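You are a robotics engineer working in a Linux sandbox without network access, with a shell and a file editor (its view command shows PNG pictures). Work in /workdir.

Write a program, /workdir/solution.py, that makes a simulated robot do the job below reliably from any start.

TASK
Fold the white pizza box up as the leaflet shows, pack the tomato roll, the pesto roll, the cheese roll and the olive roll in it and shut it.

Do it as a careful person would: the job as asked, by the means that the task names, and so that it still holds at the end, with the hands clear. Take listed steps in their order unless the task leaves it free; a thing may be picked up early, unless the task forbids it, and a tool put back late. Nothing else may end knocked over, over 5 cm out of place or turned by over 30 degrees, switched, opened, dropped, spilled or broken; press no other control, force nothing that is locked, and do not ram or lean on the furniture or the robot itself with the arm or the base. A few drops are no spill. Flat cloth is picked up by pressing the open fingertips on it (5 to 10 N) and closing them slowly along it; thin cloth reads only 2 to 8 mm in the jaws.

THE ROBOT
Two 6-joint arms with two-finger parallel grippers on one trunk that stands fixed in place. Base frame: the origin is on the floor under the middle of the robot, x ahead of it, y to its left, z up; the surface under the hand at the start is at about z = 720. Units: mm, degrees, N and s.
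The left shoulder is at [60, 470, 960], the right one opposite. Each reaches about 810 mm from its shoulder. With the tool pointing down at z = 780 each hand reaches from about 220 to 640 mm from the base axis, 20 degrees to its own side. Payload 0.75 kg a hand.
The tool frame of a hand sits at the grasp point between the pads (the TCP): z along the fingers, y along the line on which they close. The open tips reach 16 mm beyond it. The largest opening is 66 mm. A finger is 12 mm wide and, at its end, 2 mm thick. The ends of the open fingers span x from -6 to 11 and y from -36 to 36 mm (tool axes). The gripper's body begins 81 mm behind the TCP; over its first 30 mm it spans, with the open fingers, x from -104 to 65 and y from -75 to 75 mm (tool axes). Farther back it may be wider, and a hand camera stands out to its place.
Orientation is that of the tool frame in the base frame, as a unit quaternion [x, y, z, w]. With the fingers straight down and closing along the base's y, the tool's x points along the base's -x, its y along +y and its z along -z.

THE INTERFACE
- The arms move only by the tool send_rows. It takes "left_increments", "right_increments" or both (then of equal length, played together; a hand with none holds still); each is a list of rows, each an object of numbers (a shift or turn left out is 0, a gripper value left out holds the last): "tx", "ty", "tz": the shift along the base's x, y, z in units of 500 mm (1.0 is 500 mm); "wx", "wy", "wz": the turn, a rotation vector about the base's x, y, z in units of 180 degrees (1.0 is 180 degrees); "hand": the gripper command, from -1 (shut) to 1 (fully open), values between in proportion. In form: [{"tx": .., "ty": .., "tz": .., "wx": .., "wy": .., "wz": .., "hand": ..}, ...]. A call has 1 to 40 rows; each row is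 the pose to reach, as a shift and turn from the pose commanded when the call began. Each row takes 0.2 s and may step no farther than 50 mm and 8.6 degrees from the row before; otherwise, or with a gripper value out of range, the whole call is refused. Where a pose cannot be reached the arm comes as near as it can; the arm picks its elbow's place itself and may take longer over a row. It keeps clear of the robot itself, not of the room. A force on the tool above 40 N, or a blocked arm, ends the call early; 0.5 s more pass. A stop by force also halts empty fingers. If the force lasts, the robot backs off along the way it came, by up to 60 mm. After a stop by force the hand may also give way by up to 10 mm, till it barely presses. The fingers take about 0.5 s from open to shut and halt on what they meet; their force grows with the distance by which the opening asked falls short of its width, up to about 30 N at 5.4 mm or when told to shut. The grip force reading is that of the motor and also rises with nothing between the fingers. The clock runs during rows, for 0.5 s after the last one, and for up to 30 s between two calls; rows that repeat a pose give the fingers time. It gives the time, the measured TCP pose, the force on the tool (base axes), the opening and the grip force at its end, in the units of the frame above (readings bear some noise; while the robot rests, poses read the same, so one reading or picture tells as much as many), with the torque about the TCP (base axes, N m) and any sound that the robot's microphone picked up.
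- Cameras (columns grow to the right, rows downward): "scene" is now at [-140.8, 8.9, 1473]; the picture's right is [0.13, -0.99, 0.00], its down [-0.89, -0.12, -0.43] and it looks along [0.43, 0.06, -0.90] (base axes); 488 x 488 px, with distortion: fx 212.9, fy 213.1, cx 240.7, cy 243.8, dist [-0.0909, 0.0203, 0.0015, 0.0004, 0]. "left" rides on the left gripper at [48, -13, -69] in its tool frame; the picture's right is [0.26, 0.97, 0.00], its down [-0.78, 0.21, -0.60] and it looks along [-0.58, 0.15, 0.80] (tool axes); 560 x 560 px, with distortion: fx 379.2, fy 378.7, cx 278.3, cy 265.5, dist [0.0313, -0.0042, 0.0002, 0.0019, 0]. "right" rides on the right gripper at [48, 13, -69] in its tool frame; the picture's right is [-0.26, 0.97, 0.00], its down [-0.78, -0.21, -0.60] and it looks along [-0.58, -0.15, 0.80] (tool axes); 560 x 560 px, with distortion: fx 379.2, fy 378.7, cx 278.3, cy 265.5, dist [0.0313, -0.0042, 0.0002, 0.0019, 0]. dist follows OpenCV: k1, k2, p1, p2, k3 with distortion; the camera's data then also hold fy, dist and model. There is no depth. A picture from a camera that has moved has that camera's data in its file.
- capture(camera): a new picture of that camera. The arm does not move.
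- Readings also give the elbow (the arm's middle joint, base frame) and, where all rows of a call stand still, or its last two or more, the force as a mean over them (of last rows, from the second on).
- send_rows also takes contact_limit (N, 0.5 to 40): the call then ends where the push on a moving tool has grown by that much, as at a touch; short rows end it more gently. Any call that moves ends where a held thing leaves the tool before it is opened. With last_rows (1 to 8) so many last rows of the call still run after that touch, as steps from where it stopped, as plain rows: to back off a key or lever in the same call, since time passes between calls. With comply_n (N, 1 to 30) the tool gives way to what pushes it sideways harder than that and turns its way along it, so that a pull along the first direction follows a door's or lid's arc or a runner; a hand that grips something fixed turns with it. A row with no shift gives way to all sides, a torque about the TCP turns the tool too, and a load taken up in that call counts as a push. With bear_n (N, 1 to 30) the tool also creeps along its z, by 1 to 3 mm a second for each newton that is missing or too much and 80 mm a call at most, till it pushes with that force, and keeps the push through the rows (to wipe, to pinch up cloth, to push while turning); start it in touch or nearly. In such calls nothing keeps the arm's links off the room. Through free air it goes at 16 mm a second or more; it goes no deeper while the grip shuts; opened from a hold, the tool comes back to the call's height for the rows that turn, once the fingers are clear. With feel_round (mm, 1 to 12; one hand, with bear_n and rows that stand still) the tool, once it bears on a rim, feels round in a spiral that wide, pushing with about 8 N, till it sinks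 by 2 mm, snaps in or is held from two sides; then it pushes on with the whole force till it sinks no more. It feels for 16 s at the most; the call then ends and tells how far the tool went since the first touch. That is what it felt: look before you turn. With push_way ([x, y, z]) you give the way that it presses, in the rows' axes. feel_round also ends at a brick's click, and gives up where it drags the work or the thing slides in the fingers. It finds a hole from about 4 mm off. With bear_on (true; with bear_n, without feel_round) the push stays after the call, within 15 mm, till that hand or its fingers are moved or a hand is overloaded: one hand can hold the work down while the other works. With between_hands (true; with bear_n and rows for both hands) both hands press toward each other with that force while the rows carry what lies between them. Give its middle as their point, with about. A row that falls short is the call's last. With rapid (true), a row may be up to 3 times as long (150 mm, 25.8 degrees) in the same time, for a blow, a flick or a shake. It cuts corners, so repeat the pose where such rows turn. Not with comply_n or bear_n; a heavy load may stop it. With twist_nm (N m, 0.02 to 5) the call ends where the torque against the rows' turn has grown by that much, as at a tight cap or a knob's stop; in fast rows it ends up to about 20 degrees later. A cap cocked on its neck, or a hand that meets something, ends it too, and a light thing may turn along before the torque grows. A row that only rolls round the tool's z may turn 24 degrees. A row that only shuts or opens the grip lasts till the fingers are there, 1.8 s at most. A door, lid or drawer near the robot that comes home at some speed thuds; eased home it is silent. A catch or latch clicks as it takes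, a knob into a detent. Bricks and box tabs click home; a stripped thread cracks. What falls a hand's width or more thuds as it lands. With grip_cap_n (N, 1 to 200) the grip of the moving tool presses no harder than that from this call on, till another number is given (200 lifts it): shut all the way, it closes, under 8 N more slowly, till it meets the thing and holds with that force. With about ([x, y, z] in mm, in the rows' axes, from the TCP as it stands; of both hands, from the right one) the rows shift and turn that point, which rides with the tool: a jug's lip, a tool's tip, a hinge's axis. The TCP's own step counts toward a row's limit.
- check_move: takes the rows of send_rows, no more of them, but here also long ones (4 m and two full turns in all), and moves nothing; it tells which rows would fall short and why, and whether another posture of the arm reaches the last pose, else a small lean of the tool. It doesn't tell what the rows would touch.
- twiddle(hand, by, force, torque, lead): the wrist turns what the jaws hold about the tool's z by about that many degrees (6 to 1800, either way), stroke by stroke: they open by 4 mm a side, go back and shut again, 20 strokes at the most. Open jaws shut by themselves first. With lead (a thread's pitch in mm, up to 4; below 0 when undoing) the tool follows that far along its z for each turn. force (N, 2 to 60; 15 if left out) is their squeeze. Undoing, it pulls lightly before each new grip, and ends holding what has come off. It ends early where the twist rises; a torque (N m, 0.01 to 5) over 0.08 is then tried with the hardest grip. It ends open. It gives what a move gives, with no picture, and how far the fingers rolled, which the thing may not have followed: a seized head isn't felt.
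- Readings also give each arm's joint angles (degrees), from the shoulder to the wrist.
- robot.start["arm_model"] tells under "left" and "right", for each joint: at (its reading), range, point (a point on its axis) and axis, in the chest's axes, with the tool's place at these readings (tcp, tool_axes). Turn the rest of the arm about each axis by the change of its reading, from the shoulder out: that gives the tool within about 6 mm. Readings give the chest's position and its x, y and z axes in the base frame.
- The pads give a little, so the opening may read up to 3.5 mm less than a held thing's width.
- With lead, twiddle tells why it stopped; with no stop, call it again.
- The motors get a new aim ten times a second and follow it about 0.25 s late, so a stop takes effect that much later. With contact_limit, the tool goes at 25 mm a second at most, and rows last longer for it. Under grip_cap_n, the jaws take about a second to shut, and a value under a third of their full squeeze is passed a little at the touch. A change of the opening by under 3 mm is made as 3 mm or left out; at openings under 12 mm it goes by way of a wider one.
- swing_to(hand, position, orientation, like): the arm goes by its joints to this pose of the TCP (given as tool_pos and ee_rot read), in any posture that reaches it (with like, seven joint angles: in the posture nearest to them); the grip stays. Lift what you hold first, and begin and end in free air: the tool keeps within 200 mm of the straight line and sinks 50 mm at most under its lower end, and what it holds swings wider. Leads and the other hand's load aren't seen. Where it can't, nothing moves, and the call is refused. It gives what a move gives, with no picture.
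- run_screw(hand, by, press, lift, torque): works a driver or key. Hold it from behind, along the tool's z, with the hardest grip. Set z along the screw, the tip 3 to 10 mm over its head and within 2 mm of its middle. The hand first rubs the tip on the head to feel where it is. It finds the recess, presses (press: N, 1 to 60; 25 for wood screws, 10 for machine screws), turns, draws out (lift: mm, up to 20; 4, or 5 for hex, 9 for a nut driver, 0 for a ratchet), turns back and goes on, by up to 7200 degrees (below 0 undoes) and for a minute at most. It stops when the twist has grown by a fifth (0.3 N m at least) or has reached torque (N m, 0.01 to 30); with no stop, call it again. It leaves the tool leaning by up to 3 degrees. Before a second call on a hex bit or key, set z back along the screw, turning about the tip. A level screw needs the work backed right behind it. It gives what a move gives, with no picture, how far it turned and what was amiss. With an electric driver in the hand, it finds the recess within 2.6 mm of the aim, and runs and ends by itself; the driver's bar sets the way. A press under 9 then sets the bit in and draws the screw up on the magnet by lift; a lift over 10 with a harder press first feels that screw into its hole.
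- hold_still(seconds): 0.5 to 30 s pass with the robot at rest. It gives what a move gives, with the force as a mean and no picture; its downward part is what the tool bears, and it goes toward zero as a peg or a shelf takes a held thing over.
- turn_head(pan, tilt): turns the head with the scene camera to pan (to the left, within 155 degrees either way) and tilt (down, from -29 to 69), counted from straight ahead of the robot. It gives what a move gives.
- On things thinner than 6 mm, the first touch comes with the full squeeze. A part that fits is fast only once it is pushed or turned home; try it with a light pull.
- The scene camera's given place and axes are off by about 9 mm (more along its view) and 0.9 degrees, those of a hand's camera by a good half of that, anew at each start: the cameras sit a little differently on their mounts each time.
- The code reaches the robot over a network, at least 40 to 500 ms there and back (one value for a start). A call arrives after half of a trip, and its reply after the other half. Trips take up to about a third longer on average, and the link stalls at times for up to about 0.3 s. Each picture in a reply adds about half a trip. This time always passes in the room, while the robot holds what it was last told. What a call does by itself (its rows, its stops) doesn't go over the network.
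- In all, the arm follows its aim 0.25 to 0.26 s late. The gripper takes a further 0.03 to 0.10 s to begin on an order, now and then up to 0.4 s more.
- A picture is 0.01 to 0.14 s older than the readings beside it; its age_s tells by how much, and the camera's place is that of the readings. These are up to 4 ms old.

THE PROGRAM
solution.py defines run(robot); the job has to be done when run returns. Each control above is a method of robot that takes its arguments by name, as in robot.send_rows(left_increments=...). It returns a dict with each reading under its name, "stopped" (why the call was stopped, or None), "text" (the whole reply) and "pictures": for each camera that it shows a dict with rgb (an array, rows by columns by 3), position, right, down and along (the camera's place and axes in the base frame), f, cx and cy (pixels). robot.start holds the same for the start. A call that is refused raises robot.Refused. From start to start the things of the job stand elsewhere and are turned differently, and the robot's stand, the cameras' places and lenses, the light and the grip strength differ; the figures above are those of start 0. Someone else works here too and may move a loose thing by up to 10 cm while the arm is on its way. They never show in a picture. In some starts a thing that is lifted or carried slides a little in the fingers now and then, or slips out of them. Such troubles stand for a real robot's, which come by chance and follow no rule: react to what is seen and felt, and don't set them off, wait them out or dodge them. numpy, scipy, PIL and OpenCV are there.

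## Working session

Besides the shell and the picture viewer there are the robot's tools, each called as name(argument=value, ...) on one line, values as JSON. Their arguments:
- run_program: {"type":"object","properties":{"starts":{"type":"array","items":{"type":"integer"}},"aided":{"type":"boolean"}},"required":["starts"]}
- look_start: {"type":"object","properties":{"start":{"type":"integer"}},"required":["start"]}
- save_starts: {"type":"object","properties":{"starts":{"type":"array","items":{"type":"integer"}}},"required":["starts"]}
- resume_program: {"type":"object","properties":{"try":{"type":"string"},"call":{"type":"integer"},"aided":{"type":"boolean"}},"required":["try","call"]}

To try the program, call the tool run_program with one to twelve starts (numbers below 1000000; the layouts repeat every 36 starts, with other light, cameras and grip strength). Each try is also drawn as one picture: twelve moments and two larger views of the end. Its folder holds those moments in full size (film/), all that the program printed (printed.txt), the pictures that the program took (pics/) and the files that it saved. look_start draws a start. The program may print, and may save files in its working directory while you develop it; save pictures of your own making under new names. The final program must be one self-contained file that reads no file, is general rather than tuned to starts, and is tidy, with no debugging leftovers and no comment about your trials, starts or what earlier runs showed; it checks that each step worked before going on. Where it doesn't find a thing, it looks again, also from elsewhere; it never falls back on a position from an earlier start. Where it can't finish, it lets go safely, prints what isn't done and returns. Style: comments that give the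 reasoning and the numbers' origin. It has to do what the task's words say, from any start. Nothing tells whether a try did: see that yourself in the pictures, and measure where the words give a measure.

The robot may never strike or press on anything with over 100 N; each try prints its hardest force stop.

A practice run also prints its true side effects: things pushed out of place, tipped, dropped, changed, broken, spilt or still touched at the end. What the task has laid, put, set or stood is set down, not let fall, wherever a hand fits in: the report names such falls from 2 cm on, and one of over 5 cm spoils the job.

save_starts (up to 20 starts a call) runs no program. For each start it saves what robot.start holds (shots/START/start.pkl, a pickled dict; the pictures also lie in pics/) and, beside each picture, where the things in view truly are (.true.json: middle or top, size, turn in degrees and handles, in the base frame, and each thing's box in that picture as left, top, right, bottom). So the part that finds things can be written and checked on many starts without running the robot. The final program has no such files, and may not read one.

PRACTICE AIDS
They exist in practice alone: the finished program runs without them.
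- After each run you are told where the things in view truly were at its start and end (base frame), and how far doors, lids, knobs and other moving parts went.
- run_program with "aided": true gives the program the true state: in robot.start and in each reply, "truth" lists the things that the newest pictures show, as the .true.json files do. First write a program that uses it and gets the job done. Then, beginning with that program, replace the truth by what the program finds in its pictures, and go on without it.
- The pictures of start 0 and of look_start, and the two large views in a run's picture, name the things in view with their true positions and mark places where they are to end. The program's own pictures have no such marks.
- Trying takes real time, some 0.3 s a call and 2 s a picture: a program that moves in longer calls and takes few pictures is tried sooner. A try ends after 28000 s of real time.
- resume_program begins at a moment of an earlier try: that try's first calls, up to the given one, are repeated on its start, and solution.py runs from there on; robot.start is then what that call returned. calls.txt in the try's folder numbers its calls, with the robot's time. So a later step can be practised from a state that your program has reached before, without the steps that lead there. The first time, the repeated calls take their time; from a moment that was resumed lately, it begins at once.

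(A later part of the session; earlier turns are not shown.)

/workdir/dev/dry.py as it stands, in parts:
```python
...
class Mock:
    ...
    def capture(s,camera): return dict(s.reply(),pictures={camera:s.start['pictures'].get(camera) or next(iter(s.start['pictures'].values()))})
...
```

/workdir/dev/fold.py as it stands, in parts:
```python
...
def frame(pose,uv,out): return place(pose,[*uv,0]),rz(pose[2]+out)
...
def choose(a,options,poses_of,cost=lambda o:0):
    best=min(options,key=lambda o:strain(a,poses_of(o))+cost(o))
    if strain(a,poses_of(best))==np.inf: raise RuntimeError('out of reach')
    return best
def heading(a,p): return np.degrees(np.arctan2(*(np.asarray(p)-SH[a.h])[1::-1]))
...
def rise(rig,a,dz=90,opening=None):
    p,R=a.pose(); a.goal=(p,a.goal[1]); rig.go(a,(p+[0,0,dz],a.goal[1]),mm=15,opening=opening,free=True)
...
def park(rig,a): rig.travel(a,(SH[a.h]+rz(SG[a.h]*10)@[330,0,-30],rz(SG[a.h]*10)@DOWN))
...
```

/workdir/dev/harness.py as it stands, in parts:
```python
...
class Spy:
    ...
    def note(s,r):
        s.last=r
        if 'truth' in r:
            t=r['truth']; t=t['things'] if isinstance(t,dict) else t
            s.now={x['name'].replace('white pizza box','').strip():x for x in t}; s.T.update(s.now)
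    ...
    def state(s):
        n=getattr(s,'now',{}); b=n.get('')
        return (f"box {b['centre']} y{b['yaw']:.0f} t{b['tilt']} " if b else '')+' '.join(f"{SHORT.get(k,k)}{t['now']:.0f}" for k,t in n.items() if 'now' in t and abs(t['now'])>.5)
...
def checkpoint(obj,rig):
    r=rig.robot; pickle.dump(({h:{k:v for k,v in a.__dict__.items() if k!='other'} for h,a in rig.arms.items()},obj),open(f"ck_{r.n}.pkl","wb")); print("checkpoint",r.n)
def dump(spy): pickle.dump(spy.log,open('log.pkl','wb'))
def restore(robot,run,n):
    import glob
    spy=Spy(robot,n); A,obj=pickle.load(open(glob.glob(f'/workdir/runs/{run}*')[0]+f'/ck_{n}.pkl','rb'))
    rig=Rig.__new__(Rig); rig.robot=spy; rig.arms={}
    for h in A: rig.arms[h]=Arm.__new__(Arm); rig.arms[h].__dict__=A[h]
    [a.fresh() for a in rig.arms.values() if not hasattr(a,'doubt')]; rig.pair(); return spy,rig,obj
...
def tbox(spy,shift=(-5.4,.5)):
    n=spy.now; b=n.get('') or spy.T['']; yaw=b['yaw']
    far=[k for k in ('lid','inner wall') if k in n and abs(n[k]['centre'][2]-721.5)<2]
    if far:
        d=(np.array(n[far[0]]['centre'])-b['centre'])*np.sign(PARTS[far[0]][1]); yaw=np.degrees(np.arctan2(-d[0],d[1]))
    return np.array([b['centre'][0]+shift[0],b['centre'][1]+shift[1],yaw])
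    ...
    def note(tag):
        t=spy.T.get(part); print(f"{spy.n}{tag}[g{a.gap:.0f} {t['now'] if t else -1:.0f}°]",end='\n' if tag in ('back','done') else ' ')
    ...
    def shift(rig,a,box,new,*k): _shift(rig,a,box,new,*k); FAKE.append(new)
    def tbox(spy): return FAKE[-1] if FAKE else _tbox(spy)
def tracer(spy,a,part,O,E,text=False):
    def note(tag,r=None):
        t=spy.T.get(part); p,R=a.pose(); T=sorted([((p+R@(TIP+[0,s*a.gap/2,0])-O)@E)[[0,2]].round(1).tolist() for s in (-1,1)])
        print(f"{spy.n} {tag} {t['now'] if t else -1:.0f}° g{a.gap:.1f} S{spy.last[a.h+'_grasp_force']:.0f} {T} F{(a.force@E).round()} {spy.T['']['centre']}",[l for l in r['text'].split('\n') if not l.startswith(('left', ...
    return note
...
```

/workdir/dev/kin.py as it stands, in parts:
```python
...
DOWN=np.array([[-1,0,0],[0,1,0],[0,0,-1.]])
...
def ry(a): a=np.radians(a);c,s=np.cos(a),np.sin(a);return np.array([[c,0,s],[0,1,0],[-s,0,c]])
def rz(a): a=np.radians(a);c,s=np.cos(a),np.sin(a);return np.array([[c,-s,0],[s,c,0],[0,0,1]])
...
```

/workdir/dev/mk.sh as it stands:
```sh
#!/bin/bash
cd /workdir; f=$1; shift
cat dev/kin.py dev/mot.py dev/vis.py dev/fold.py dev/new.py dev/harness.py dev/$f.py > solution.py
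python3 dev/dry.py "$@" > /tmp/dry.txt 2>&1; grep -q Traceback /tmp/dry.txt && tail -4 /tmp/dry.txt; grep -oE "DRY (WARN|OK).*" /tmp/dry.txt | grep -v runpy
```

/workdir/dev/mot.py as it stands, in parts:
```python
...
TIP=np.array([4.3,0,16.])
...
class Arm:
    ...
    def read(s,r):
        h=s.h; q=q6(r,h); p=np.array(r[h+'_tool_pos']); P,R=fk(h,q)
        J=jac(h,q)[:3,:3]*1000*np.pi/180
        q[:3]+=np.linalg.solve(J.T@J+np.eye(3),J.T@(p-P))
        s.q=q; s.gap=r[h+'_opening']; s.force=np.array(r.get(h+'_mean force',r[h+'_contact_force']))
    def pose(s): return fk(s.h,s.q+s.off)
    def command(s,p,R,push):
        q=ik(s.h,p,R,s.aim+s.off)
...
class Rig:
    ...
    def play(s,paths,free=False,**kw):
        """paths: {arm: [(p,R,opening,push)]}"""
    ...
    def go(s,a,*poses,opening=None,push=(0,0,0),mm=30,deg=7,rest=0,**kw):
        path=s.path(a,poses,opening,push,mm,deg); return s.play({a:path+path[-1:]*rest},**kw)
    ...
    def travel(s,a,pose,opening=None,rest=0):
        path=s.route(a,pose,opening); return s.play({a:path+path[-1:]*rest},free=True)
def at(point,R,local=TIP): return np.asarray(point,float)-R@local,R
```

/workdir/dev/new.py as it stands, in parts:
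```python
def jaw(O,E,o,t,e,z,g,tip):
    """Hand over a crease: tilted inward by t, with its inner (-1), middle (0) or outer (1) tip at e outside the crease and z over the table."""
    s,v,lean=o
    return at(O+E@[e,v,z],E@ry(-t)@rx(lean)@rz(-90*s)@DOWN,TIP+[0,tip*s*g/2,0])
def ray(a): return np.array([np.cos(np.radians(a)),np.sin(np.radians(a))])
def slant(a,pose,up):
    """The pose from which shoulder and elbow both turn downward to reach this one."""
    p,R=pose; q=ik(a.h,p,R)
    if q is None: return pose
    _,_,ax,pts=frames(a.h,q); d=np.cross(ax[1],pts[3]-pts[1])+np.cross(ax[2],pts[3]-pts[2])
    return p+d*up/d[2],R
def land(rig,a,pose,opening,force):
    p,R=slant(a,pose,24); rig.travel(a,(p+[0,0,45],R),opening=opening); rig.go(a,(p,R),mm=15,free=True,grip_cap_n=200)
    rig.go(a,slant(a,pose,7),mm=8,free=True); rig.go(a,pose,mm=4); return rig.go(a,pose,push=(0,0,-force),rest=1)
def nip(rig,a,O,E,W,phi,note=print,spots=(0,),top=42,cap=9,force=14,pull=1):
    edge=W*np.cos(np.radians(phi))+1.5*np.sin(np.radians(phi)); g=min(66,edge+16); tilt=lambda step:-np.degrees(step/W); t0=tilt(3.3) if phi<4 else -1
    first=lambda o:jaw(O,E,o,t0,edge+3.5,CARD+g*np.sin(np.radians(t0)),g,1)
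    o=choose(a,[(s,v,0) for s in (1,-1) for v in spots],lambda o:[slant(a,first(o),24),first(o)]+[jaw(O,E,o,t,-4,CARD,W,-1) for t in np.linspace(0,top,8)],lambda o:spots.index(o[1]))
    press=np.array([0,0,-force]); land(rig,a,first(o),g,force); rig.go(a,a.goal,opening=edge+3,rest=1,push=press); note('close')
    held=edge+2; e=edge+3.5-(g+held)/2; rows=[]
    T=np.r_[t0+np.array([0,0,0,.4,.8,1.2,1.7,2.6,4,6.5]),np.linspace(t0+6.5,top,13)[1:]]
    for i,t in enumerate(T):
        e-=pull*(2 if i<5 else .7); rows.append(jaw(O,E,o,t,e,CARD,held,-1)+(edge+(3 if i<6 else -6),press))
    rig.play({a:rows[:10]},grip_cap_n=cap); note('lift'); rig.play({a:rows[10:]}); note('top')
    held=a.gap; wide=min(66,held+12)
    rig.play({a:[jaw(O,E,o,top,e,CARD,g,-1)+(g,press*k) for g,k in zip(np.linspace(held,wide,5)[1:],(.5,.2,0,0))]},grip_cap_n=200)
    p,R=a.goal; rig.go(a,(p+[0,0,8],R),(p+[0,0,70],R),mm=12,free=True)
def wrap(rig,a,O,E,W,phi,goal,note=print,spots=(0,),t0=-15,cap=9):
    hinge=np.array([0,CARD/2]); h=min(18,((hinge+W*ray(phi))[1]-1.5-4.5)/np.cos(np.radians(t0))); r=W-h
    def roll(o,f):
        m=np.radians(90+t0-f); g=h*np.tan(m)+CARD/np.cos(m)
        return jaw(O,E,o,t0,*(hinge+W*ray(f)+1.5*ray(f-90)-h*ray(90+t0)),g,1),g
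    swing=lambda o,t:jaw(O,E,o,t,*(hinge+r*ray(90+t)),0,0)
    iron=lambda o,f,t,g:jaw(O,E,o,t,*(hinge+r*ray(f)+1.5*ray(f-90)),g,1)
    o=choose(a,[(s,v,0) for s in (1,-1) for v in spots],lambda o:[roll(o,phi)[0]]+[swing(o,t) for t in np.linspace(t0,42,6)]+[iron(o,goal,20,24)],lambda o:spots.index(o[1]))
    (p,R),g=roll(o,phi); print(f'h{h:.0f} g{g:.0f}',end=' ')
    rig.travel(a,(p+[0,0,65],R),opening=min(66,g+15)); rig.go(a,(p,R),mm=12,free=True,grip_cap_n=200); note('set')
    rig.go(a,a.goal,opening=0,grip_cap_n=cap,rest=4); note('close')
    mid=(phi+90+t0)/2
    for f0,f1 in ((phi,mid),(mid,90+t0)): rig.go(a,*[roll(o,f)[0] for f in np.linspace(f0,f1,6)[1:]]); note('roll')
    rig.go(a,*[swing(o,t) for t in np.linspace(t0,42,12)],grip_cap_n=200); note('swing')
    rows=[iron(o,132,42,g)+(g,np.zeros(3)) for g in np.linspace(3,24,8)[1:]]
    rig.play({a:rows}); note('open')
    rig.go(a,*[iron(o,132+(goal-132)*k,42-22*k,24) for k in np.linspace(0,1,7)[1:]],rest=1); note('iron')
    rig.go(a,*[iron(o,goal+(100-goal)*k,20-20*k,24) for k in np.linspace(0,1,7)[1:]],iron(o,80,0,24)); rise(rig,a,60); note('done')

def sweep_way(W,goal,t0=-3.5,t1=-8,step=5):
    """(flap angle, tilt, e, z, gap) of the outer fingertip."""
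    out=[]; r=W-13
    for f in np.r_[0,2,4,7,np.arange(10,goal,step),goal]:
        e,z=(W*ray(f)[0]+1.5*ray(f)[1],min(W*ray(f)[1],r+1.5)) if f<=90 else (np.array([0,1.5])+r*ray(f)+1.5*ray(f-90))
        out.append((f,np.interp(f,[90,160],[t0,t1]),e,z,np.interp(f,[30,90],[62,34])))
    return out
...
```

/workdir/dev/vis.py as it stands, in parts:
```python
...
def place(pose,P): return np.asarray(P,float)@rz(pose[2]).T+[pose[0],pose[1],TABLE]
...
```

run_program(starts=[35], aided=true)

```text
start 35: the program ran to its end; ended at 41 s after 21 calls; force stops 1, the hardest at 40 N; side effects: none; picture: runs/035_start35/film.png
truly, at the start (base frame, mm): white pizza box middle [417.0, 109.0, 721.0], turned 4.0 degrees; tomato roll middle [300.0, -289.0, 742.0], turned 177.0 degrees; white pizza box inside top [417.0, 111.0, 723.0], turned 4.0 degrees; pesto roll middle [390.0, -294.0, 742.0], turned -103.0 degrees; cheese roll middle [306.0, -193.0, 742.0], turned -23.0 degrees; olive roll middle [396.0, -198.0, 742.0], turned 57.0 degrees; white pizza box left side middle [293.0, 100.0, 721.0], turned to 0.0 degrees (shut 90.0, open 0.0); white pizza box left front ear middle [302.0, -19.0, 721.0], turned to -0.0 degrees (shut 90.0, open 0.0); white pizza box front wall middle [426.0, -10.0, 721.0], turned to -0.0 degrees (shut 90.0, open 0.0); white pizza box wall top middle [428.0, -39.0, 721.0], turned to -0.0 degrees (shut 90.0, open 0.0); white pizza box inner wall middle [430.0, -67.0, 721.0], turned to -0.0 degrees (shut 90.0, open 0.0); white pizza box left back ear middle [284.0, 219.0, 721.0], turned to 0.0 degrees (shut 90.0, open 0.0); white pizza box back wall middle [409.0, 229.0, 721.0], turned to -0.0 degrees (shut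 90.0, open 0.0); serving board middle [348.0, -243.0, 726.0], turned 177.0 degrees; white pizza box right side middle [542.0, 119.0, 721.0], turned to 0.0 degrees (shut 90.0, open 0.0); white pizza box right front ear middle [550.0, -1.0, 721.0], turned to -0.0 degrees (shut 90.0, open 0.0)
truly, at the end (base frame, mm): white pizza box middle [412.0, 109.0, 722.0], turned 3.0 degrees; tomato roll middle [300.0, -289.0, 742.0], turned 177.0 degrees; white pizza box inside top [411.0, 110.0, 723.0], turned 3.0 degrees; pesto roll middle [390.0, -294.0, 742.0], turned -103.0 degrees; cheese roll middle [306.0, -193.0, 742.0], turned -23.0 degrees; olive roll middle [396.0, -198.0, 742.0], turned 57.0 degrees; white pizza box right side middle [536.0, 116.0, 722.0], turned to -0.0 degrees (shut 90.0, open 0.0); white pizza box right back ear middle [529.0, 235.0, 722.0], turned to 0.0 degrees (shut 90.0, open 0.0); white pizza box right front ear middle [543.0, -4.0, 722.0], turned to 0.0 degrees (shut 90.0, open 0.0); white pizza box back wall middle [404.0, 228.0, 722.0], turned to -0.0 degrees (shut 90.0, open 0.0); white pizza box front wall middle [419.0, -11.0, 722.0], turned to 0.0 degrees (shut 90.0, open 0.0); serving board middle [348.0, -243.0, 726.0], turned 177.0 degrees; white pizza box wall top middle [421.0, -40.0, 722.0], turned to -0.0 degrees (shut 90.0, open 0.0); white pizza box inner wall middle [422.0, -68.0, 722.0], turned to -0.0 degrees (shut 90.0, open 0.0); white pizza box left side middle [287.0, 101.0, 722.0], turned to -0.0 degrees (shut 90.0, open 0.0); white pizza box right lid wing middle [512.0, 353.0, 721.0], turned to 0.0 degrees (shut 90.0, open 0.0)
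truly, parts that move: white pizza box left side turns from 90 (shut) to 0 (open) degrees: 0 at the start, 0 to 0 on the way, -0 at the end; white pizza box left front ear turns from 90 (shut) to 0 (open) degrees: -0 at the start, -0 to -0 on the way, 0 at the end; white pizza box front wall turns from 90 (shut) to 0 (open) degrees: -0 at the start, -0 to -0 on the way, 0 at the end; white pizza box wall top turns from 90 (shut) to 0 (open) degrees: -0 at the start, -0 to -0 on the way, -0 at the end; white pizza box inner wall turns from 90 (shut) to 0 (open) degrees: -0 at the start, -0 to -0 on the way, -0 at the end; white pizza box left back ear turns from 90 (shut) to 0 (open) degrees: 0 at the start, 0 to 0 on the way, 0 at the end; white pizza box back wall turns from 90 (shut) to 0 (open) degrees: -0 at the start, -0 to -0 on the way, -0 at the end; white pizza box right side turns from 90 (shut) to 0 (open) degrees: 0 at the start, 0 to 0 on the way, -0 at the end
STOPPED stopped in row 10 (right hand): the force on the tool passed its limit at 40 N (the readings are from after the stop) (hand on the other arm); the commanded pose is now the measured one
STOPPED ['right hand out of reach, approached as far as the arm can: row 4 (row 4: the arm would meet the other arm; short by 11.0 mm and 1.0 degrees)']
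STOPPED ['right hand out of reach, approached as far as the arm can: row 1 (row 1: the arm would meet the other arm; short by 24.0 mm and 2.0 degrees)']
STOPPED ['right hand out of reach, approached as far as the arm can: row 1 (row 1: the arm would meet the other arm; short by 18.0 mm and 1.0 degrees)']
STOPPED ['right hand out of reach, approached as far as the arm can: row 1 (row 1: the arm would meet the other arm; short by 36.0 mm and 3.0 degrees)']
[18.5 -1.9 26. ] box [417.0, 109.0, 721.0] y4 t0 
checkpoint 36
(1, 15, -25)
STOPPED ['left hand out of reach, approached as far as the arm can: row 1 (row 1: the arm would meet the other arm; short by 37.0 mm and 8.0 degrees)']
38 hover 0° g61.9 S0 [[-7.3, 29.4], [54.3, 24.0]] F[-22.  14.   4.] [417.0, 109.0, 721.0] 
39 table 0° g61.9 S0 [[-5.5, 17.7], [56.0, 11.7]] F[-9.  4.  6.] [417.0, 109.0, 721.0] 
41 edge -0° g61.9 S0 [[-28.7, 15.3], [32.6, 7.1]] F[14. -9. -8.] [412.0, 109.0, 722.0] 
42 f10 -0° g61.9 S0 [[-29.4, 25.4], [31.9, 17.2]] F[ 20. -13. -10.] [412.0, 109.0, 722.0] 
43 f30 -0° g61.9 S0 [[-35.8, 38.8], [25.3, 30.0]] F[ 21. -13.  -8.] [412.0, 109.0, 722.0] 
44 f60 -0° g47.1 S0 [[-25.9, 59.0], [20.9, 54.3]] F[ 22. -14.  -7.] [412.0, 109.0, 722.0] 
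45 f100 -0° g33.1 S0 [[-44.7, 57.1], [-11.9, 53.4]] F[10. -6. -7.] [412.0, 109.0, 722.0] 
46 f140 -0° g33.1 S0 [[-69.2, 43.9], [-36.6, 38.7]] F[ 7. -4.  4.] [412.0, 109.0, 722.0] 
47 f165 -0° g33.1 S0 [[-74.7, 30.5], [-42.1, 24.8]] F[ 5. -3.  5.] [412.0, 109.0, 722.0] 
49 done -0° g41.0 S0 [[-31.5, 132.6], [9.3, 129.0]] F[-3.  3. -9.] [412.0, 109.0, 722.0] 
box [412.0, 109.0, 722.0] y3 t0
```

resume_program(try="008_start35", call=31, aided=true)

```text
start 35: the program ran to its end; ended at 100 s after 21 calls; force stops 0; side effects: none; picture: runs/036_start35/film.png
truly, at the start (base frame, mm): white pizza box middle [417.0, 109.0, 721.0], turned 4.0 degrees; tomato roll middle [300.0, -289.0, 742.0], turned 177.0 degrees; white pizza box inside top [417.0, 111.0, 723.0], turned 4.0 degrees; pesto roll middle [390.0, -294.0, 742.0], turned -103.0 degrees; cheese roll middle [306.0, -193.0, 742.0], turned -23.0 degrees; olive roll middle [396.0, -198.0, 742.0], turned 57.0 degrees; white pizza box left side middle [293.0, 100.0, 721.0], turned to 0.0 degrees (shut 90.0, open 0.0); white pizza box left front ear middle [302.0, -19.0, 721.0], turned to -0.0 degrees (shut 90.0, open 0.0); white pizza box front wall middle [426.0, -10.0, 721.0], turned to -0.0 degrees (shut 90.0, open 0.0); white pizza box wall top middle [428.0, -39.0, 721.0], turned to -0.0 degrees (shut 90.0, open 0.0); white pizza box inner wall middle [430.0, -67.0, 721.0], turned to -0.0 degrees (shut 90.0, open 0.0); white pizza box left back ear middle [284.0, 219.0, 721.0], turned to 0.0 degrees (shut 90.0, open 0.0); white pizza box back wall middle [409.0, 229.0, 721.0], turned to -0.0 degrees (shut 90.0, open 0.0); serving board middle [348.0, -243.0, 726.0], turned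 177.0 degrees; white pizza box right side middle [542.0, 119.0, 721.0], turned to 0.0 degrees (shut 90.0, open 0.0); white pizza box right front ear middle [550.0, -1.0, 721.0], turned to -0.0 degrees (shut 90.0, open 0.0)
truly, at the end (base frame, mm): white pizza box middle [412.0, 103.0, 722.0], turned 5.0 degrees; tomato roll middle [300.0, -289.0, 742.0], turned 177.0 degrees; white pizza box inside top [411.0, 105.0, 723.0], turned 5.0 degrees; pesto roll middle [390.0, -294.0, 742.0], turned -103.0 degrees; cheese roll middle [306.0, -193.0, 742.0], turned -23.0 degrees; olive roll middle [396.0, -198.0, 742.0], turned 57.0 degrees; white pizza box right side middle [536.0, 113.0, 722.0], turned to 0.0 degrees (shut 90.0, open 0.0); white pizza box right back ear middle [526.0, 232.0, 722.0], turned to 0.0 degrees (shut 90.0, open 0.0); white pizza box back wall middle [402.0, 223.0, 722.0], turned to -0.0 degrees (shut 90.0, open 0.0); white pizza box right front ear middle [545.0, -6.0, 722.0], turned to 0.0 degrees (shut 90.0, open 0.0); white pizza box front wall middle [421.0, -16.0, 722.0], turned to 0.0 degrees (shut 90.0, open 0.0); white pizza box wall top middle [424.0, -45.0, 722.0], turned to -0.0 degrees (shut 90.0, open 0.0); white pizza box right lid wing middle [506.0, 350.0, 722.0], turned to 0.0 degrees (shut 90.0, open 0.0); white pizza box inner wall middle [426.0, -73.0, 722.0], turned to -0.0 degrees (shut 90.0, open 0.0); white pizza box left side middle [287.0, 93.0, 722.0], turned to 0.0 degrees (shut 90.0, open 0.0); white pizza box lid middle [393.0, 337.0, 721.0], turned to 0.0 degrees (shut 90.0, open 0.0)
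truly, parts that move: white pizza box left side turns from 90 (shut) to 0 (open) degrees: 0 at the start, 0 to 0 on the way, 0 at the end; white pizza box left front ear turns from 90 (shut) to 0 (open) degrees: -0 at the start, -0 to -0 on the way, 0 at the end; white pizza box front wall turns from 90 (shut) to 0 (open) degrees: -0 at the start, -0 to -0 on the way, 0 at the end; white pizza box wall top turns from 90 (shut) to 0 (open) degrees: -0 at the start, -0 to -0 on the way, -0 at the end; white pizza box inner wall turns from 90 (shut) to 0 (open) degrees: -0 at the start, -0 to -0 on the way, -0 at the end; white pizza box left back ear turns from 90 (shut) to 0 (open) degrees: 0 at the start, 0 to 0 on the way, 0 at the end; white pizza box back wall turns from 90 (shut) to 0 (open) degrees: -0 at the start, -0 to -0 on the way, -0 at the end; white pizza box right side turns from 90 (shut) to 0 (open) degrees: 0 at the start, 0 to 7.2 on the way, 0 at the end
[-2.  -1.5 15.5] box [416.0, 107.0, 721.0] y4 t0 
checkpoint 36
(1, 15, -35)
38 hover 0° g61.9 S0 [[-3.7, 16.8], [58.1, 13.2]] F[-16.   9.   6.] [416.0, 107.0, 721.0] 
39 table 0° g61.2 S0 [[-2.9, 8.0], [58.3, 4.7]] F[-20.  12.  13.] [416.0, 106.0, 721.0] 
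41 edge 0° g63.8 S4 [[-14.6, 8.7], [49.1, 4.7]] F[20. -8. -8.] [415.0, 106.0, 721.0] 
42 f10 7° g64.2 S4 [[-16.0, 15.6], [48.0, 11.0]] F[ 26. -10. -12.] [415.0, 106.0, 721.0] 
43 f30 0° g61.9 S0 [[-35.1, 23.4], [26.4, 16.9]] F[ 18. -10. -12.] [413.0, 107.0, 721.0] 
44 f60 0° g47.1 S0 [[-23.6, 45.4], [23.4, 42.3]] F[ 20. -10.  -9.] [413.0, 107.0, 721.0] 
45 f100 0° g33.1 S0 [[-41.8, 43.5], [-8.8, 41.0]] F[ 16. -10.  -9.] [413.0, 107.0, 721.0] 
46 f140 0° g33.1 S0 [[-64.5, 30.5], [-31.7, 26.5]] F[ 3. -1.  5.] [413.0, 107.0, 721.0] 
47 f165 0° g33.1 S0 [[-71.5, 17.5], [-38.7, 12.8]] F[ 5. -3.  5.] [413.0, 107.0, 721.0] 
49 done 0° g41.0 S0 [[-25.4, 104.6], [15.6, 102.2]] F[-4.  2. -9.] [413.0, 107.0, 721.0] 
box [413.0, 107.0, 721.0] y5 t0
```

```bash
cd /workdir; python3 - <<'E'
import re
s=open('dev/harness.py').read()
s=s.replace("T=sorted([((p+R@(TIP+[0,s*a.gap/2,0])-O)@E)[[0,2]].round(1).tolist() for s in (-1,1)])","T=sorted([((p+R@(TIP+[0,s*a.gap/2,0])-O)@E).round(1).tolist() for s in (-1,1)])[1]")
s=s.replace("""F{(a.force@E).round()} {spy.T['']['centre']}\"""","""F{(a.force@E).round()} {spy.T['']['centre'][:2]}\"""")
open('dev/harness.py','w').write(s)
E
cat > dev/e19.py <<'E'
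def run(robot):
    spy,rig,b=restore(robot,'036',36); a=L=rig.arms['left']; R=rig.arms['right']; part='right side'; W=51.2
    try:
        for v,lean,t,shove,down,steps in ((15,35,-3.5,4,3,(8,14,20,30)),(15,35,-3.5,7,3,(24,40)),(45,18,-3.5,5,3,(8,14,20,30)),(45,18,-3.5,5,3,(24,40)),(15,35,-12,5,6,(8,14,20,30))):
            O,E=frame(tbox(spy),(99,0),0); note=tracer(spy,L,part,O,E); o=(1,v,-lean); g=62; print('--',v,lean,t,shove)
            pose=lambda e,z:jaw(O,E,o,t,e,z+6*ray(lean)[1],g,1)
            rig.travel(a,pose(W+8,50),opening=g); rig.go(a,pose(W+8,10),mm=15,free=True,grip_cap_n=200)
            rig.go(a,pose(W+8,0),mm=3,push=(0,0,-down)); rig.go(a,pose(W,0),mm=2,push=E@[-2,0,-down]); rig.go(a,a.goal,push=E@[-shove,0,-down],rest=1); note('edge')
            force=lambda f:E@np.insert(-shove*ray(f)+1.5*ray(f+90),1,0); lo=0
            for hi in steps:
                rig.play({a:[pose(W*ray(f)[0]+1.5*ray(f)[1],W*ray(f)[1])+(g,force(f)) for f in np.linspace(lo,hi,int((hi-lo)/3)+1)[1:]]}); note(f'f{hi}'); lo=hi
                if spy.T[part]['now']<2: break
            rig.go(a,pose(W+6,W*ray(hi)[1]),pose(W+8,50),mm=15); print('rest',spy.T[part]['now'])
            if spy.T[part]['now']>3: break
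    finally: dump(spy)
E
dev/mk.sh e19 036 36
```

```text
DRY OK 35 calls 50 s
```

resume_program(try="036_start35", call=36, aided=true)

```text
start 35: the program ran to its end; ended at 127 s after 40 calls; force stops 0; side effects: pizza box is still touched; picture: runs/037_start35/film.png
truly, at the start (base frame, mm): white pizza box middle [417.0, 109.0, 721.0], turned 4.0 degrees; tomato roll middle [300.0, -289.0, 742.0], turned 177.0 degrees; white pizza box inside top [417.0, 111.0, 723.0], turned 4.0 degrees; pesto roll middle [390.0, -294.0, 742.0], turned -103.0 degrees; cheese roll middle [306.0, -193.0, 742.0], turned -23.0 degrees; olive roll middle [396.0, -198.0, 742.0], turned 57.0 degrees; white pizza box left side middle [293.0, 100.0, 721.0], turned to 0.0 degrees (shut 90.0, open 0.0); white pizza box left front ear middle [302.0, -19.0, 721.0], turned to -0.0 degrees (shut 90.0, open 0.0); white pizza box front wall middle [426.0, -10.0, 721.0], turned to -0.0 degrees (shut 90.0, open 0.0); white pizza box wall top middle [428.0, -39.0, 721.0], turned to -0.0 degrees (shut 90.0, open 0.0); white pizza box inner wall middle [430.0, -67.0, 721.0], turned to -0.0 degrees (shut 90.0, open 0.0); white pizza box left back ear middle [284.0, 219.0, 721.0], turned to 0.0 degrees (shut 90.0, open 0.0); white pizza box back wall middle [409.0, 229.0, 721.0], turned to -0.0 degrees (shut 90.0, open 0.0); serving board middle [348.0, -243.0, 726.0], turned 177.0 degrees; white pizza box right side middle [542.0, 119.0, 721.0], turned to 0.0 degrees (shut 90.0, open 0.0); white pizza box right front ear middle [550.0, -1.0, 721.0], turned to -0.0 degrees (shut 90.0, open 0.0)
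truly, at the end (base frame, mm): white pizza box middle [412.0, 108.0, 721.0], turned 6.0 degrees; tomato roll middle [300.0, -289.0, 742.0], turned 177.0 degrees; white pizza box inside top [412.0, 109.0, 723.0], turned 6.0 degrees; pesto roll middle [390.0, -294.0, 742.0], turned -103.0 degrees; cheese roll middle [306.0, -193.0, 742.0], turned -23.0 degrees; olive roll middle [396.0, -198.0, 742.0], turned 57.0 degrees; white pizza box right side middle [536.0, 120.0, 722.0], turned to 0.0 degrees (shut 90.0, open 0.0); white pizza box left side middle [288.0, 96.0, 722.0], turned to 0.0 degrees (shut 90.0, open 0.0); white pizza box front wall middle [423.0, -12.0, 722.0], turned to 0.0 degrees (shut 90.0, open 0.0); white pizza box right back ear middle [524.0, 238.0, 722.0], turned to 0.0 degrees (shut 90.0, open 0.0); white pizza box left front ear middle [299.0, -24.0, 722.0], turned to 0.0 degrees (shut 90.0, open 0.0); white pizza box wall top middle [426.0, -40.0, 722.0], turned to -0.0 degrees (shut 90.0, open 0.0); white pizza box back wall middle [400.0, 227.0, 721.0], turned to 0.0 degrees (shut 90.0, open 0.0); white pizza box right front ear middle [547.0, 0.0, 722.0], turned to 0.0 degrees (shut 90.0, open 0.0); white pizza box left back ear middle [276.0, 214.0, 722.0], turned to 0.0 degrees (shut 90.0, open 0.0); white pizza box inner wall middle [429.0, -69.0, 722.0], turned to -0.0 degrees (shut 90.0, open 0.0)
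truly, parts that move: white pizza box left side turns from 90 (shut) to 0 (open) degrees: 0 at the start, 0 to 0 on the way, 0 at the end; white pizza box left front ear turns from 90 (shut) to 0 (open) degrees: -0 at the start, -0 to -0 on the way, 0 at the end; white pizza box front wall turns from 90 (shut) to 0 (open) degrees: -0 at the start, -0 to -0 on the way, 0 at the end; white pizza box wall top turns from 90 (shut) to 0 (open) degrees: -0 at the start, -0 to -0 on the way, -0 at the end; white pizza box inner wall turns from 90 (shut) to 0 (open) degrees: -0 at the start, -0 to -0 on the way, -0 at the end; white pizza box left back ear turns from 90 (shut) to 0 (open) degrees: 0 at the start, 0 to 0 on the way, 0 at the end; white pizza box back wall turns from 90 (shut) to 0 (open) degrees: -0 at the start, -0 to -0 on the way, 0 at the end; white pizza box right side turns from 90 (shut) to 0 (open) degrees: 0 at the start, 0 to 10.4 on the way, 0 at the end
-- 15 35 -3.5 4
41 edge -0° g63.1 S3 [49.6, 16.1, 4.7] F[13. -6. -6.] [416.0, 106.0] 
42 f8 7° g63.5 S3 [48.9, 16.3, 10.7] F[ 24. -12. -13.] [415.0, 106.0] 
43 f14 -0° g61.9 S0 [43.8, 13.5, 14.1] F[ 19.  -9. -10.] [415.0, 106.0] 
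rest -0.0
-- 15 35 -3.5 7
49 edge 0° g64.2 S5 [48.8, 16.7, 4.6] F[13. -3. -7.] [414.0, 106.0] 
50 f24 0° g61.9 S0 [29.5, 10.7, 14.9] F[ 18. -10. -11.] [413.0, 107.0] 
rest 0.0
-- 45 18 -3.5 5
56 edge 0° g63.1 S2 [50.1, 45.5, 3.2] F[ 21. -10.  -5.] [413.0, 106.0] 
57 f8 6° g64.2 S5 [49.1, 46.2, 8.5] F[ 19.  -9. -10.] [413.0, 107.0] 
58 f14 10° g63.8 S4 [48.3, 46.6, 12.6] F[ 26. -13. -11.] [413.0, 107.0] 
59 f20 0° g61.9 S0 [37.2, 43.3, 14.3] F[ 18. -12.  -8.] [412.0, 107.0] 
rest 0.1
-- 45 18 -3.5 5
65 edge 0° g63.5 S3 [50.3, 46.1, 3.3] F[ 25. -11.  -6.] [412.0, 107.0] 
66 f24 0° g61.9 S0 [33.4, 44.3, 13.8] F[ 9. -5. -9.] [412.0, 108.0] 
rest 0.0
-- 15 35 -12 5
72 edge 0° g63.5 S3 [50.2, 17.7, 4.7] F[ 7. -2. -2.] [412.0, 108.0] 
73 f8 4° g63.8 S4 [50.0, 17.5, 8.2] F[ 26. -10. -12.] [412.0, 108.0] 
74 f14 9° g64.2 S5 [49.5, 17.8, 13.2] F[ 17.  -6. -12.] [412.0, 108.0] 
75 f20 0° g61.9 S0 [36.8, 11.9, 16.0] F[ 20. -11. -11.] [412.0, 108.0] 
rest 0.0
```

```bash
cd /workdir; python3 - <<'E'
s=open('dev/mot.py').read()
s=s.replace("""s.aim=q
        return fk""","""s.aim=q
        if push[2]<-5: s.lead[1]=1
        return fk""")
open('dev/mot.py','w').write(s)
s=open('dev/new.py').read()
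a=s.index('def nip('); b=s.index('def wrap(')
s=s[:a]+'''def nip(rig,a,O,E,W,phi,note=print,spots=(0,),top=42,cap=12,force=14,bias=2.5,D=4,stops=(8,20)):
    edge=W*ray(phi)[0]+1.5*ray(phi)[1]; held=edge+D; g=min(66,held+10); t0=-np.degrees(3.2/held) if phi<4 else -2.5
    first=lambda o:jaw(O,E,o,t0,(held-g)/2-D,CARD,g,-1)
    o=choose(a,[(s,v,0) for s in (1,-1) for v in spots],lambda o:[slant(a,first(o),24),first(o)]+[jaw(O,E,o,t,-D,CARD,held,-1) for t in np.linspace(0,top,8)],lambda o:spots.index(o[1]))
    press=E@[-bias,0,-force]; land(rig,a,first(o),g,force); note('land')
    rig.go(a,jaw(O,E,o,t0,-D,CARD,held,-1),opening=held,push=press,rest=1); rig.go(a,a.goal,opening=edge-4,grip_cap_n=cap,push=press,rest=2); note('close')
    p,R=a.pose(); e=((p+R@(TIP+[0,-o[0]*a.gap/2,0])-O)@E)[0]; held=a.gap; t=t0
    for t1 in (*stops,top):
        rig.play({a:[jaw(O,E,o,k,e,CARD,held,-1)+(edge-6,press) for k in np.linspace(t,t1,int((t1-t)/3.5)+2)[1:]]}); t=t1; note(f't{t}')
    held=a.gap; wide=min(66,held+12)
    rig.play({a:[jaw(O,E,o,top,e,CARD,g,-1)+(g,press*k) for g,k in zip(np.linspace(held,wide,5)[1:],(.5,.2,0,0))]},grip_cap_n=200)
    p,R=a.goal; rig.go(a,(p+[0,0,8],R),(p+[0,0,70],R),mm=12,free=True); note('done')
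'''+s[b:]
open('dev/new.py','w').write(s)
E
cat > dev/e16.py <<'E'
def run(robot):
    spy,rig,b=restore(robot,'030',74); L=rig.arms['left']; R=rig.arms['right']
    try:
        for part,uv,out,spots,force in (('right side',(99,0),0,(30,0),15),('left side',(-99,0),180,(0,-30),15)):
            for i in range(4):
                O,E=frame(tbox(spy),uv,out); print('--',part); phi=spy.T[part]['now']
                if phi>16 or i==3: break
                nip(rig,L,O,E,51.2,phi,tracer(spy,L,part,O,E),spots,force=force)
            if phi<16: return
            checkpoint(b,rig)
            wrap(rig,L,O,E,51.2,phi,160,tracer(spy,L,part,O,E),spots,t0=-12)
            if out==0: shift(rig,L,tbox(spy),np.array([450,300,0]),1)
        checkpoint(b,rig)
    finally: dump(spy)
E
dev/mk.sh e16 030 74
```

```text
DRY OK 36 calls 56 s
```

resume_program(try="030_start35", call=74, aided=true)

```text
start 35: the program ran to its end; ended at 325 s after 74 calls; force stops 1, the hardest at 41 N; side effects: none; picture: runs/038_start35/film.png
truly, at the start (base frame, mm): white pizza box middle [417.0, 109.0, 721.0], turned 4.0 degrees; tomato roll middle [300.0, -289.0, 742.0], turned 177.0 degrees; white pizza box inside top [417.0, 111.0, 723.0], turned 4.0 degrees; pesto roll middle [390.0, -294.0, 742.0], turned -103.0 degrees; cheese roll middle [306.0, -193.0, 742.0], turned -23.0 degrees; olive roll middle [396.0, -198.0, 742.0], turned 57.0 degrees; white pizza box left side middle [293.0, 100.0, 721.0], turned to 0.0 degrees (shut 90.0, open 0.0); white pizza box left front ear middle [302.0, -19.0, 721.0], turned to -0.0 degrees (shut 90.0, open 0.0); white pizza box front wall middle [426.0, -10.0, 721.0], turned to -0.0 degrees (shut 90.0, open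 0.0); white pizza box wall top middle [428.0, -39.0, 721.0], turned to -0.0 degrees (shut 90.0, open 0.0); white pizza box inner wall middle [430.0, -67.0, 721.0], turned to -0.0 degrees (shut 90.0, open 0.0); white pizza box left back ear middle [284.0, 219.0, 721.0], turned to 0.0 degrees (shut 90.0, open 0.0); white pizza box back wall middle [409.0, 229.0, 721.0], turned to -0.0 degrees (shut 90.0, open 0.0); serving board middle [348.0, -243.0, 726.0], turned 177.0 degrees; white pizza box right side middle [542.0, 119.0, 721.0], turned to 0.0 degrees (shut 90.0, open 0.0); white pizza box right front ear middle [550.0, -1.0, 721.0], turned to -0.0 degrees (shut 90.0, open 0.0)
truly, at the end (base frame, mm): white pizza box middle [496.0, 281.0, 722.0], turned 5.0 degrees; tomato roll middle [300.0, -289.0, 742.0], turned 177.0 degrees; white pizza box inside top [496.0, 282.0, 723.0], turned 5.0 degrees; pesto roll middle [390.0, -294.0, 742.0], turned -103.0 degrees; cheese roll middle [306.0, -193.0, 742.0], turned -23.0 degrees; olive roll middle [396.0, -198.0, 742.0], turned 57.0 degrees; white pizza box left side middle [383.0, 270.0, 743.0], turned to 55.6 degrees (shut 90.0, open 0.0); white pizza box left back ear middle [372.0, 388.0, 743.0], turned to 0.0 degrees (shut 90.0, open 0.0); white pizza box front wall middle [507.0, 161.0, 722.0], turned to 0.0 degrees (shut 90.0, open 0.0); white pizza box back wall middle [484.0, 400.0, 721.0], turned to -0.0 degrees (shut 90.0, open 0.0); white pizza box wall top middle [510.0, 133.0, 722.0], turned to -0.0 degrees (shut 90.0, open 0.0); white pizza box inner wall middle [513.0, 104.0, 722.0], turned to -0.0 degrees (shut 90.0, open 0.0); white pizza box right side middle [610.0, 292.0, 742.0], turned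 to 51.3 degrees (shut 90.0, open 0.0); white pizza box left lid wing middle [359.0, 506.0, 722.0], turned to 0.3 degrees (shut 90.0, open 0.0); serving board middle [348.0, -243.0, 726.0], turned 177.0 degrees; white pizza box right front ear middle [622.0, 172.0, 741.0], turned to 0.0 degrees (shut 90.0, open 0.0)
truly, parts that move: white pizza box left side turns from 90 (shut) to 0 (open) degrees: 0 at the start, 0 to 129.4 on the way, 55.6 at the end; white pizza box left front ear turns from 90 (shut) to 0 (open) degrees: -0 at the start, -0 to -0 on the way, -0 at the end; white pizza box front wall turns from 90 (shut) to 0 (open) degrees: -0 at the start, -0 to 0.2 on the way, 0 at the end; white pizza box wall top turns from 90 (shut) to 0 (open) degrees: -0 at the start, -0 to -0 on the way, -0 at the end; white pizza box inner wall turns from 90 (shut) to 0 (open) degrees: -0 at the start, -0 to -0 on the way, -0 at the end; white pizza box left back ear turns from 90 (shut) to 0 (open) degrees: 0 at the start, 0 to 0 on the way, 0 at the end; white pizza box back wall turns from 90 (shut) to 0 (open) degrees: -0 at the start, -0 to 0.8 on the way, -0 at the end; white pizza box right side turns from 90 (shut) to 0 (open) degrees: 0 at the start, 0 to 130.7 on the way, 51.3 at the end
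F[20. -8. 21.] [400.0, 263.0] 
96 t42 60° g44.8 S4 [29.1, 0.6, 34.5] F[ 7.  5. 18.] [398.0, 264.0] 
98 done 28° g56.6 S0 [36.0, 1.2, 109.8] F[ 1. -2. -7.] [398.0, 263.0] 
-- right side
checkpoint 98
h18 g26 100 set 28° g40.7 S0 [49.5, 0.9, 4.9] F[-21.   9.   6.] [398.0, 263.0] 
101 close 22° g26.2 S7 [44.3, 0.1, 5.8] F[-13.   5.   5.] [401.0, 263.0] 
102 roll 44° g12.5 S6 [28.4, -0.0, 23.0] F[26. -8. -7.] [395.0, 265.0] 
103 roll 51° g8.7 S9 [10.2, -0.5, 33.3] F[25. -9. -8.] [383.0, 266.0] 
104 swing 131° g2.3 S22 [-20.9, 0.2, 28.5] F[ 4. -3.  7.] [400.0, 262.0] 
105 open 106° g25.5 S1 [-18.8, 0.1, 29.5] F[ 5. -1.  6.] [378.0, 265.0] 
106 iron 80° g22.4 S1 [-30.0, -0.0, 14.1] F[-11.   8.   6.] [350.0, 270.0] 
108 done 57° g25.1 S0 [8.0, 1.3, 92.5] F[-4.  2. -9.] [364.0, 267.0] 
-- left side
119 land 1° g64.2 S0 [55.2, 0.8, 0.3] F[-7.  8. 22.] [457.0, 274.0] 
121 close 1° g55.9 S11 [53.1, 0.3, 0.3] F[-3.  7. 28.] [456.0, 274.0] 
122 t8 13° g55.5 S10 [52.1, 0.5, 10.9] F[17. -9. 24.] [456.0, 273.0] 
123 t20 26° g54.7 S10 [48.6, 0.5, 22.0] F[ 19. -11.  24.] [456.0, 273.0] 
124 t42 7° g45.2 S0 [30.8, 1.4, 33.5] F[18. -8. 26.] [459.0, 274.0] 
126 done 7° g57.0 S0 [38.5, 1.0, 110.6] F[-12.   6.  -7.] [459.0, 274.0] 
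-- left side
131 land 7° g65.4 S0 [55.8, 0.6, 0.6] F[-8.  8. 23.] [459.0, 274.0] 
133 close 7° g60.0 S10 [52.4, 0.2, 0.7] F[-5.  6. 22.] [458.0, 273.0] 
134 t8 20° g59.3 S11 [51.2, 0.3, 11.7] F[16. -9. 23.] [458.0, 273.0] 
135 t20 33° g57.8 S10 [47.2, 0.7, 22.8] F[ 19. -11.  26.] [458.0, 273.0] 
136 t42 58° g53.2 S10 [33.0, 1.1, 39.5] F[22. -9. 29.] [459.0, 273.0] 
STOPPED stopped in row 2 (left hand): the force on the tool passed its limit at 41 N (the readings are from after the stop); the commanded pose is now the measured one
138 done 26° g65.4 S0 [39.9, 1.0, 113.2] F[-6.  5. -8.] [461.0, 273.0] 
-- left side
checkpoint 138
h18 g28 140 set 26° g42.6 S0 [53.5, 0.3, 2.9] F[ 7. -8.  8.] [461.0, 273.0] 
141 close 25° g27.0 S7 [42.6, 1.9, 4.6] F[ 6. -7.  7.] [460.0, 273.0] 
142 roll 45° g12.9 S7 [29.0, -0.6, 24.2] F[ 3. -1. -9.] [464.0, 275.0] 
143 roll 47° g10.6 S7 [12.2, -0.7, 33.8] F[ 8. -8. -0.] [478.0, 278.0] 
144 swing 129° g2.3 S21 [-20.9, -1.6, 27.9] F[16. -9.  6.] [464.0, 277.0] 
145 open 96° g23.6 S2 [-20.5, -1.4, 28.2] F[17. -7.  7.] [497.0, 281.0] 
146 iron 81° g22.4 S0 [-30.2, -1.3, 14.7] F[-14.   9.  -7.] [512.0, 284.0] 
148 done 56° g22.4 S0 [6.8, -3.5, 93.0] F[  3.  -1. -10.] [496.0, 281.0] 
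checkpoint 148
```

```bash
cd /workdir; head -22 runs/038_start35/printed.txt | cut -c1-130; python3 - <<'E'
s=open('dev/new.py').read()
a=s.index('def sweep_way(')
s=s[:a]+'''def sweep_way(W,phi,goal,t0=-6,t1=-8,step=5):
    """(flap angle, tilt, e, z, gap) of the outer fingertip."""
    out=[]; r=W-13
    for f in np.r_[np.arange(phi,goal,step),goal]:
        e,z=(W*ray(f)[0]+1.5*ray(f)[1],min(max(W*ray(f)[1]-14,4),r+1.5)) if f<=90 else (np.array([0,1.5])+r*ray(f)+1.5*ray(f-90))
        out.append((f,np.interp(f,[90,160],[t0,t1]),e,z,np.interp(f,[30,90],[56,40])))
    return out
def sweep(rig,a,O,E,W,phi,goal,options,note=print,shove=2):
    way=sweep_way(W,phi,goal); pose=lambda o,t,e,z,g:jaw(O,E,o,t,e,z+6*abs(ray(o[2])[1]),g,1)
    o=choose(a,options,lambda o:[pose(o,*w[1:]) for w in way[::4]+way[-1:]],lambda o:options.index(o)); print(o)
    _,t,e,z,g=way[0]
    rig.travel(a,pose(o,t,e+8,80,g),opening=g); rig.go(a,pose(o,t,e+8,z,g),mm=15,free=True,grip_cap_n=200); note('hover')
    force=lambda f:E@np.insert(-np.interp(f,[40,60],[shove,0])*ray(f)+np.interp(f-phi,[0,30],[0,1.5])*ray(f+90),1,0)
    rig.go(a,pose(o,t,e,z,g),push=force(phi),mm=4); note('edge')
    for lo,hi in ((phi,45),(45,70),(70,100),(100,140),(140,goal)):
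        if hi>max(lo,phi+5): rig.play({a:[pose(o,t,e,z,g)+(g,force(f)) for f,t,e,z,g in way if lo<f<=hi]}); note(f'f{hi}')
    back=[w for w in way[::-2] if w[0]>110]
    rig.play({a:[pose(o,t,e,z,g)+(g,np.zeros(3)) for f,t,e,z,g in back]}); note('back'); f,t,e,z,g=back[-1]
    rig.go(a,pose(o,t,14,z+6,g),pose(o,t,14,z+70,g),mm=12,free=True); note('done')
def grip_down(rig,a,p,lean,force=14,opening=66):
    pose=lambda l:at(p+[0,0,6*ray(l)[1]],rz(heading(a,p))@ry(-l)@DOWN)
    land(rig,a,pose(choose(a,range(0,43,3),lambda l:[pose(l),slant(a,pose(l),24)],lambda l:abs(l-lean)/2)),opening,force)
'''
open('dev/new.py','w').write(s)
E
cat > dev/e18.py <<'E'
def run(robot):
    spy,rig,b=restore(robot,'038',98); L=rig.arms['left']; R=rig.arms['right']
    try:
        for p in ([330,-250,950.],[450,-100,900],[350,-300,850],[420,-150,950]): rig.travel(R,(np.array(p),rz(p[2]-900)@DOWN))
        for part,su,hold_at,options in (('right side',1,(-20,-135),[(s,v,0) for v in (-20,10) for s in (1,-1)]),('left side',-1,(30,-135),[(s,v,0) for v in (10,-20) for s in (1,-1)])):
            for i in range(3):
                O,E=frame(tbox(spy),(su*99,0),90-90*su); phi=spy.T[part]['now']
                if phi>16: break
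                nip(rig,L,O,E,51.2,phi,tracer(spy,L,part,O,E),(0,-30),force=13,stops=(20,))
            b=tbox(spy); grip_down(rig,R,place(b,[*hold_at,3]),35,10); print(R.force,spy.state()); checkpoint(b,rig)
            O,E=frame(tbox(spy),(su*99,0),90-90*su)
            sweep(rig,L,O,E,51.2,phi,168,options,tracer(spy,L,part,O,E)); print(spy.state())
            rise(rig,R,60); spy.hold_still(seconds=10); spy.capture(camera='left'); print(spy.state())
            if spy.T[part]['now']<50: return
            if su==1: park(rig,R); shift(rig,L,tbox(spy),np.array([450,250,0]),1)
        checkpoint(b,rig)
    finally: dump(spy)
E
dev/mk.sh e18 038 98
```

```text
-- right side
79 land 0° g64.6 S0 [57.2, 1.1, 1.1] F[18. -7. 22.] [403.0, 263.0] 
81 close -0° g49.4 S5 [48.9, 1.8, 1.3] F[12. -4. 16.] [402.0, 264.0] 
82 t8 10° g48.3 S5 [45.7, 2.6, 10.2] F[23. -6. 20.] [400.0, 264.0] 
83 t20 22° g48.3 S11 [43.0, 3.1, 20.4] F[19. -7. 22.] [400.0, 264.0] 
84 t42 42° g47.5 S10 [32.6, 1.5, 35.9] F[ 5.  4. 24.] [400.0, 264.0] 
86 done 15° g59.3 S0 [43.4, 0.7, 111.5] F[ 2. -2. -8.] [402.0, 263.0] 
-- right side
91 land 15° g63.1 S0 [54.7, 0.9, 1.1] F[11. -4. 20.] [402.0, 263.0] 
93 close 15° g51.7 S13 [46.6, 1.5, 1.2] F[16. -6. 19.] [402.0, 263.0] 
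94 t8 26° g49.8 S10 [43.8, 2.0, 10.3] F[23. -8. 20.] [400.0, 263.0] 
95 t20 39° g49.0 S9 [40.4, 2.2, 20.2] F[20. -8. 21.] [400.0, 263.0] 
96 t42 60° g44.8 S4 [29.1, 0.6, 34.5] F[ 7.  5. 18.] [398.0, 264.0] 
98 done 28° g56.6 S0 [36.0, 1.2, 109.8] F[ 1. -2. -7.] [398.0, 263.0] 
-- right side
checkpoint 98
h18 g26 100 set 28° g40.7 S0 [49.5, 0.9, 4.9] F[-21.   9.   6.] [398.0, 263.0] 
101 close 22° g26.2 S7 [44.3, 0.1, 5.8] F[-13.   5.   5.] [401.0, 263.0] 
102 roll 44° g12.5 S6 [28.4, -0.0, 23.0] F[26. -8. -7.] [395.0, 265.0] 
103 roll 51° g8.7 S9 [10.2, -0.5, 33.3] F[25. -9. -8.] [383.0, 266.0] 
104 swing 131° g2.3 S22 [-20.9, 0.2, 28.5] F[ 4. -3.  7.] [400.0, 262.0] 
105 open 106° g25.5 S1 [-18.8, 0.1, 29.5] F[ 5. -1.  6.] [378.0, 265.0] 
DRY OK 22 calls 38 s
```

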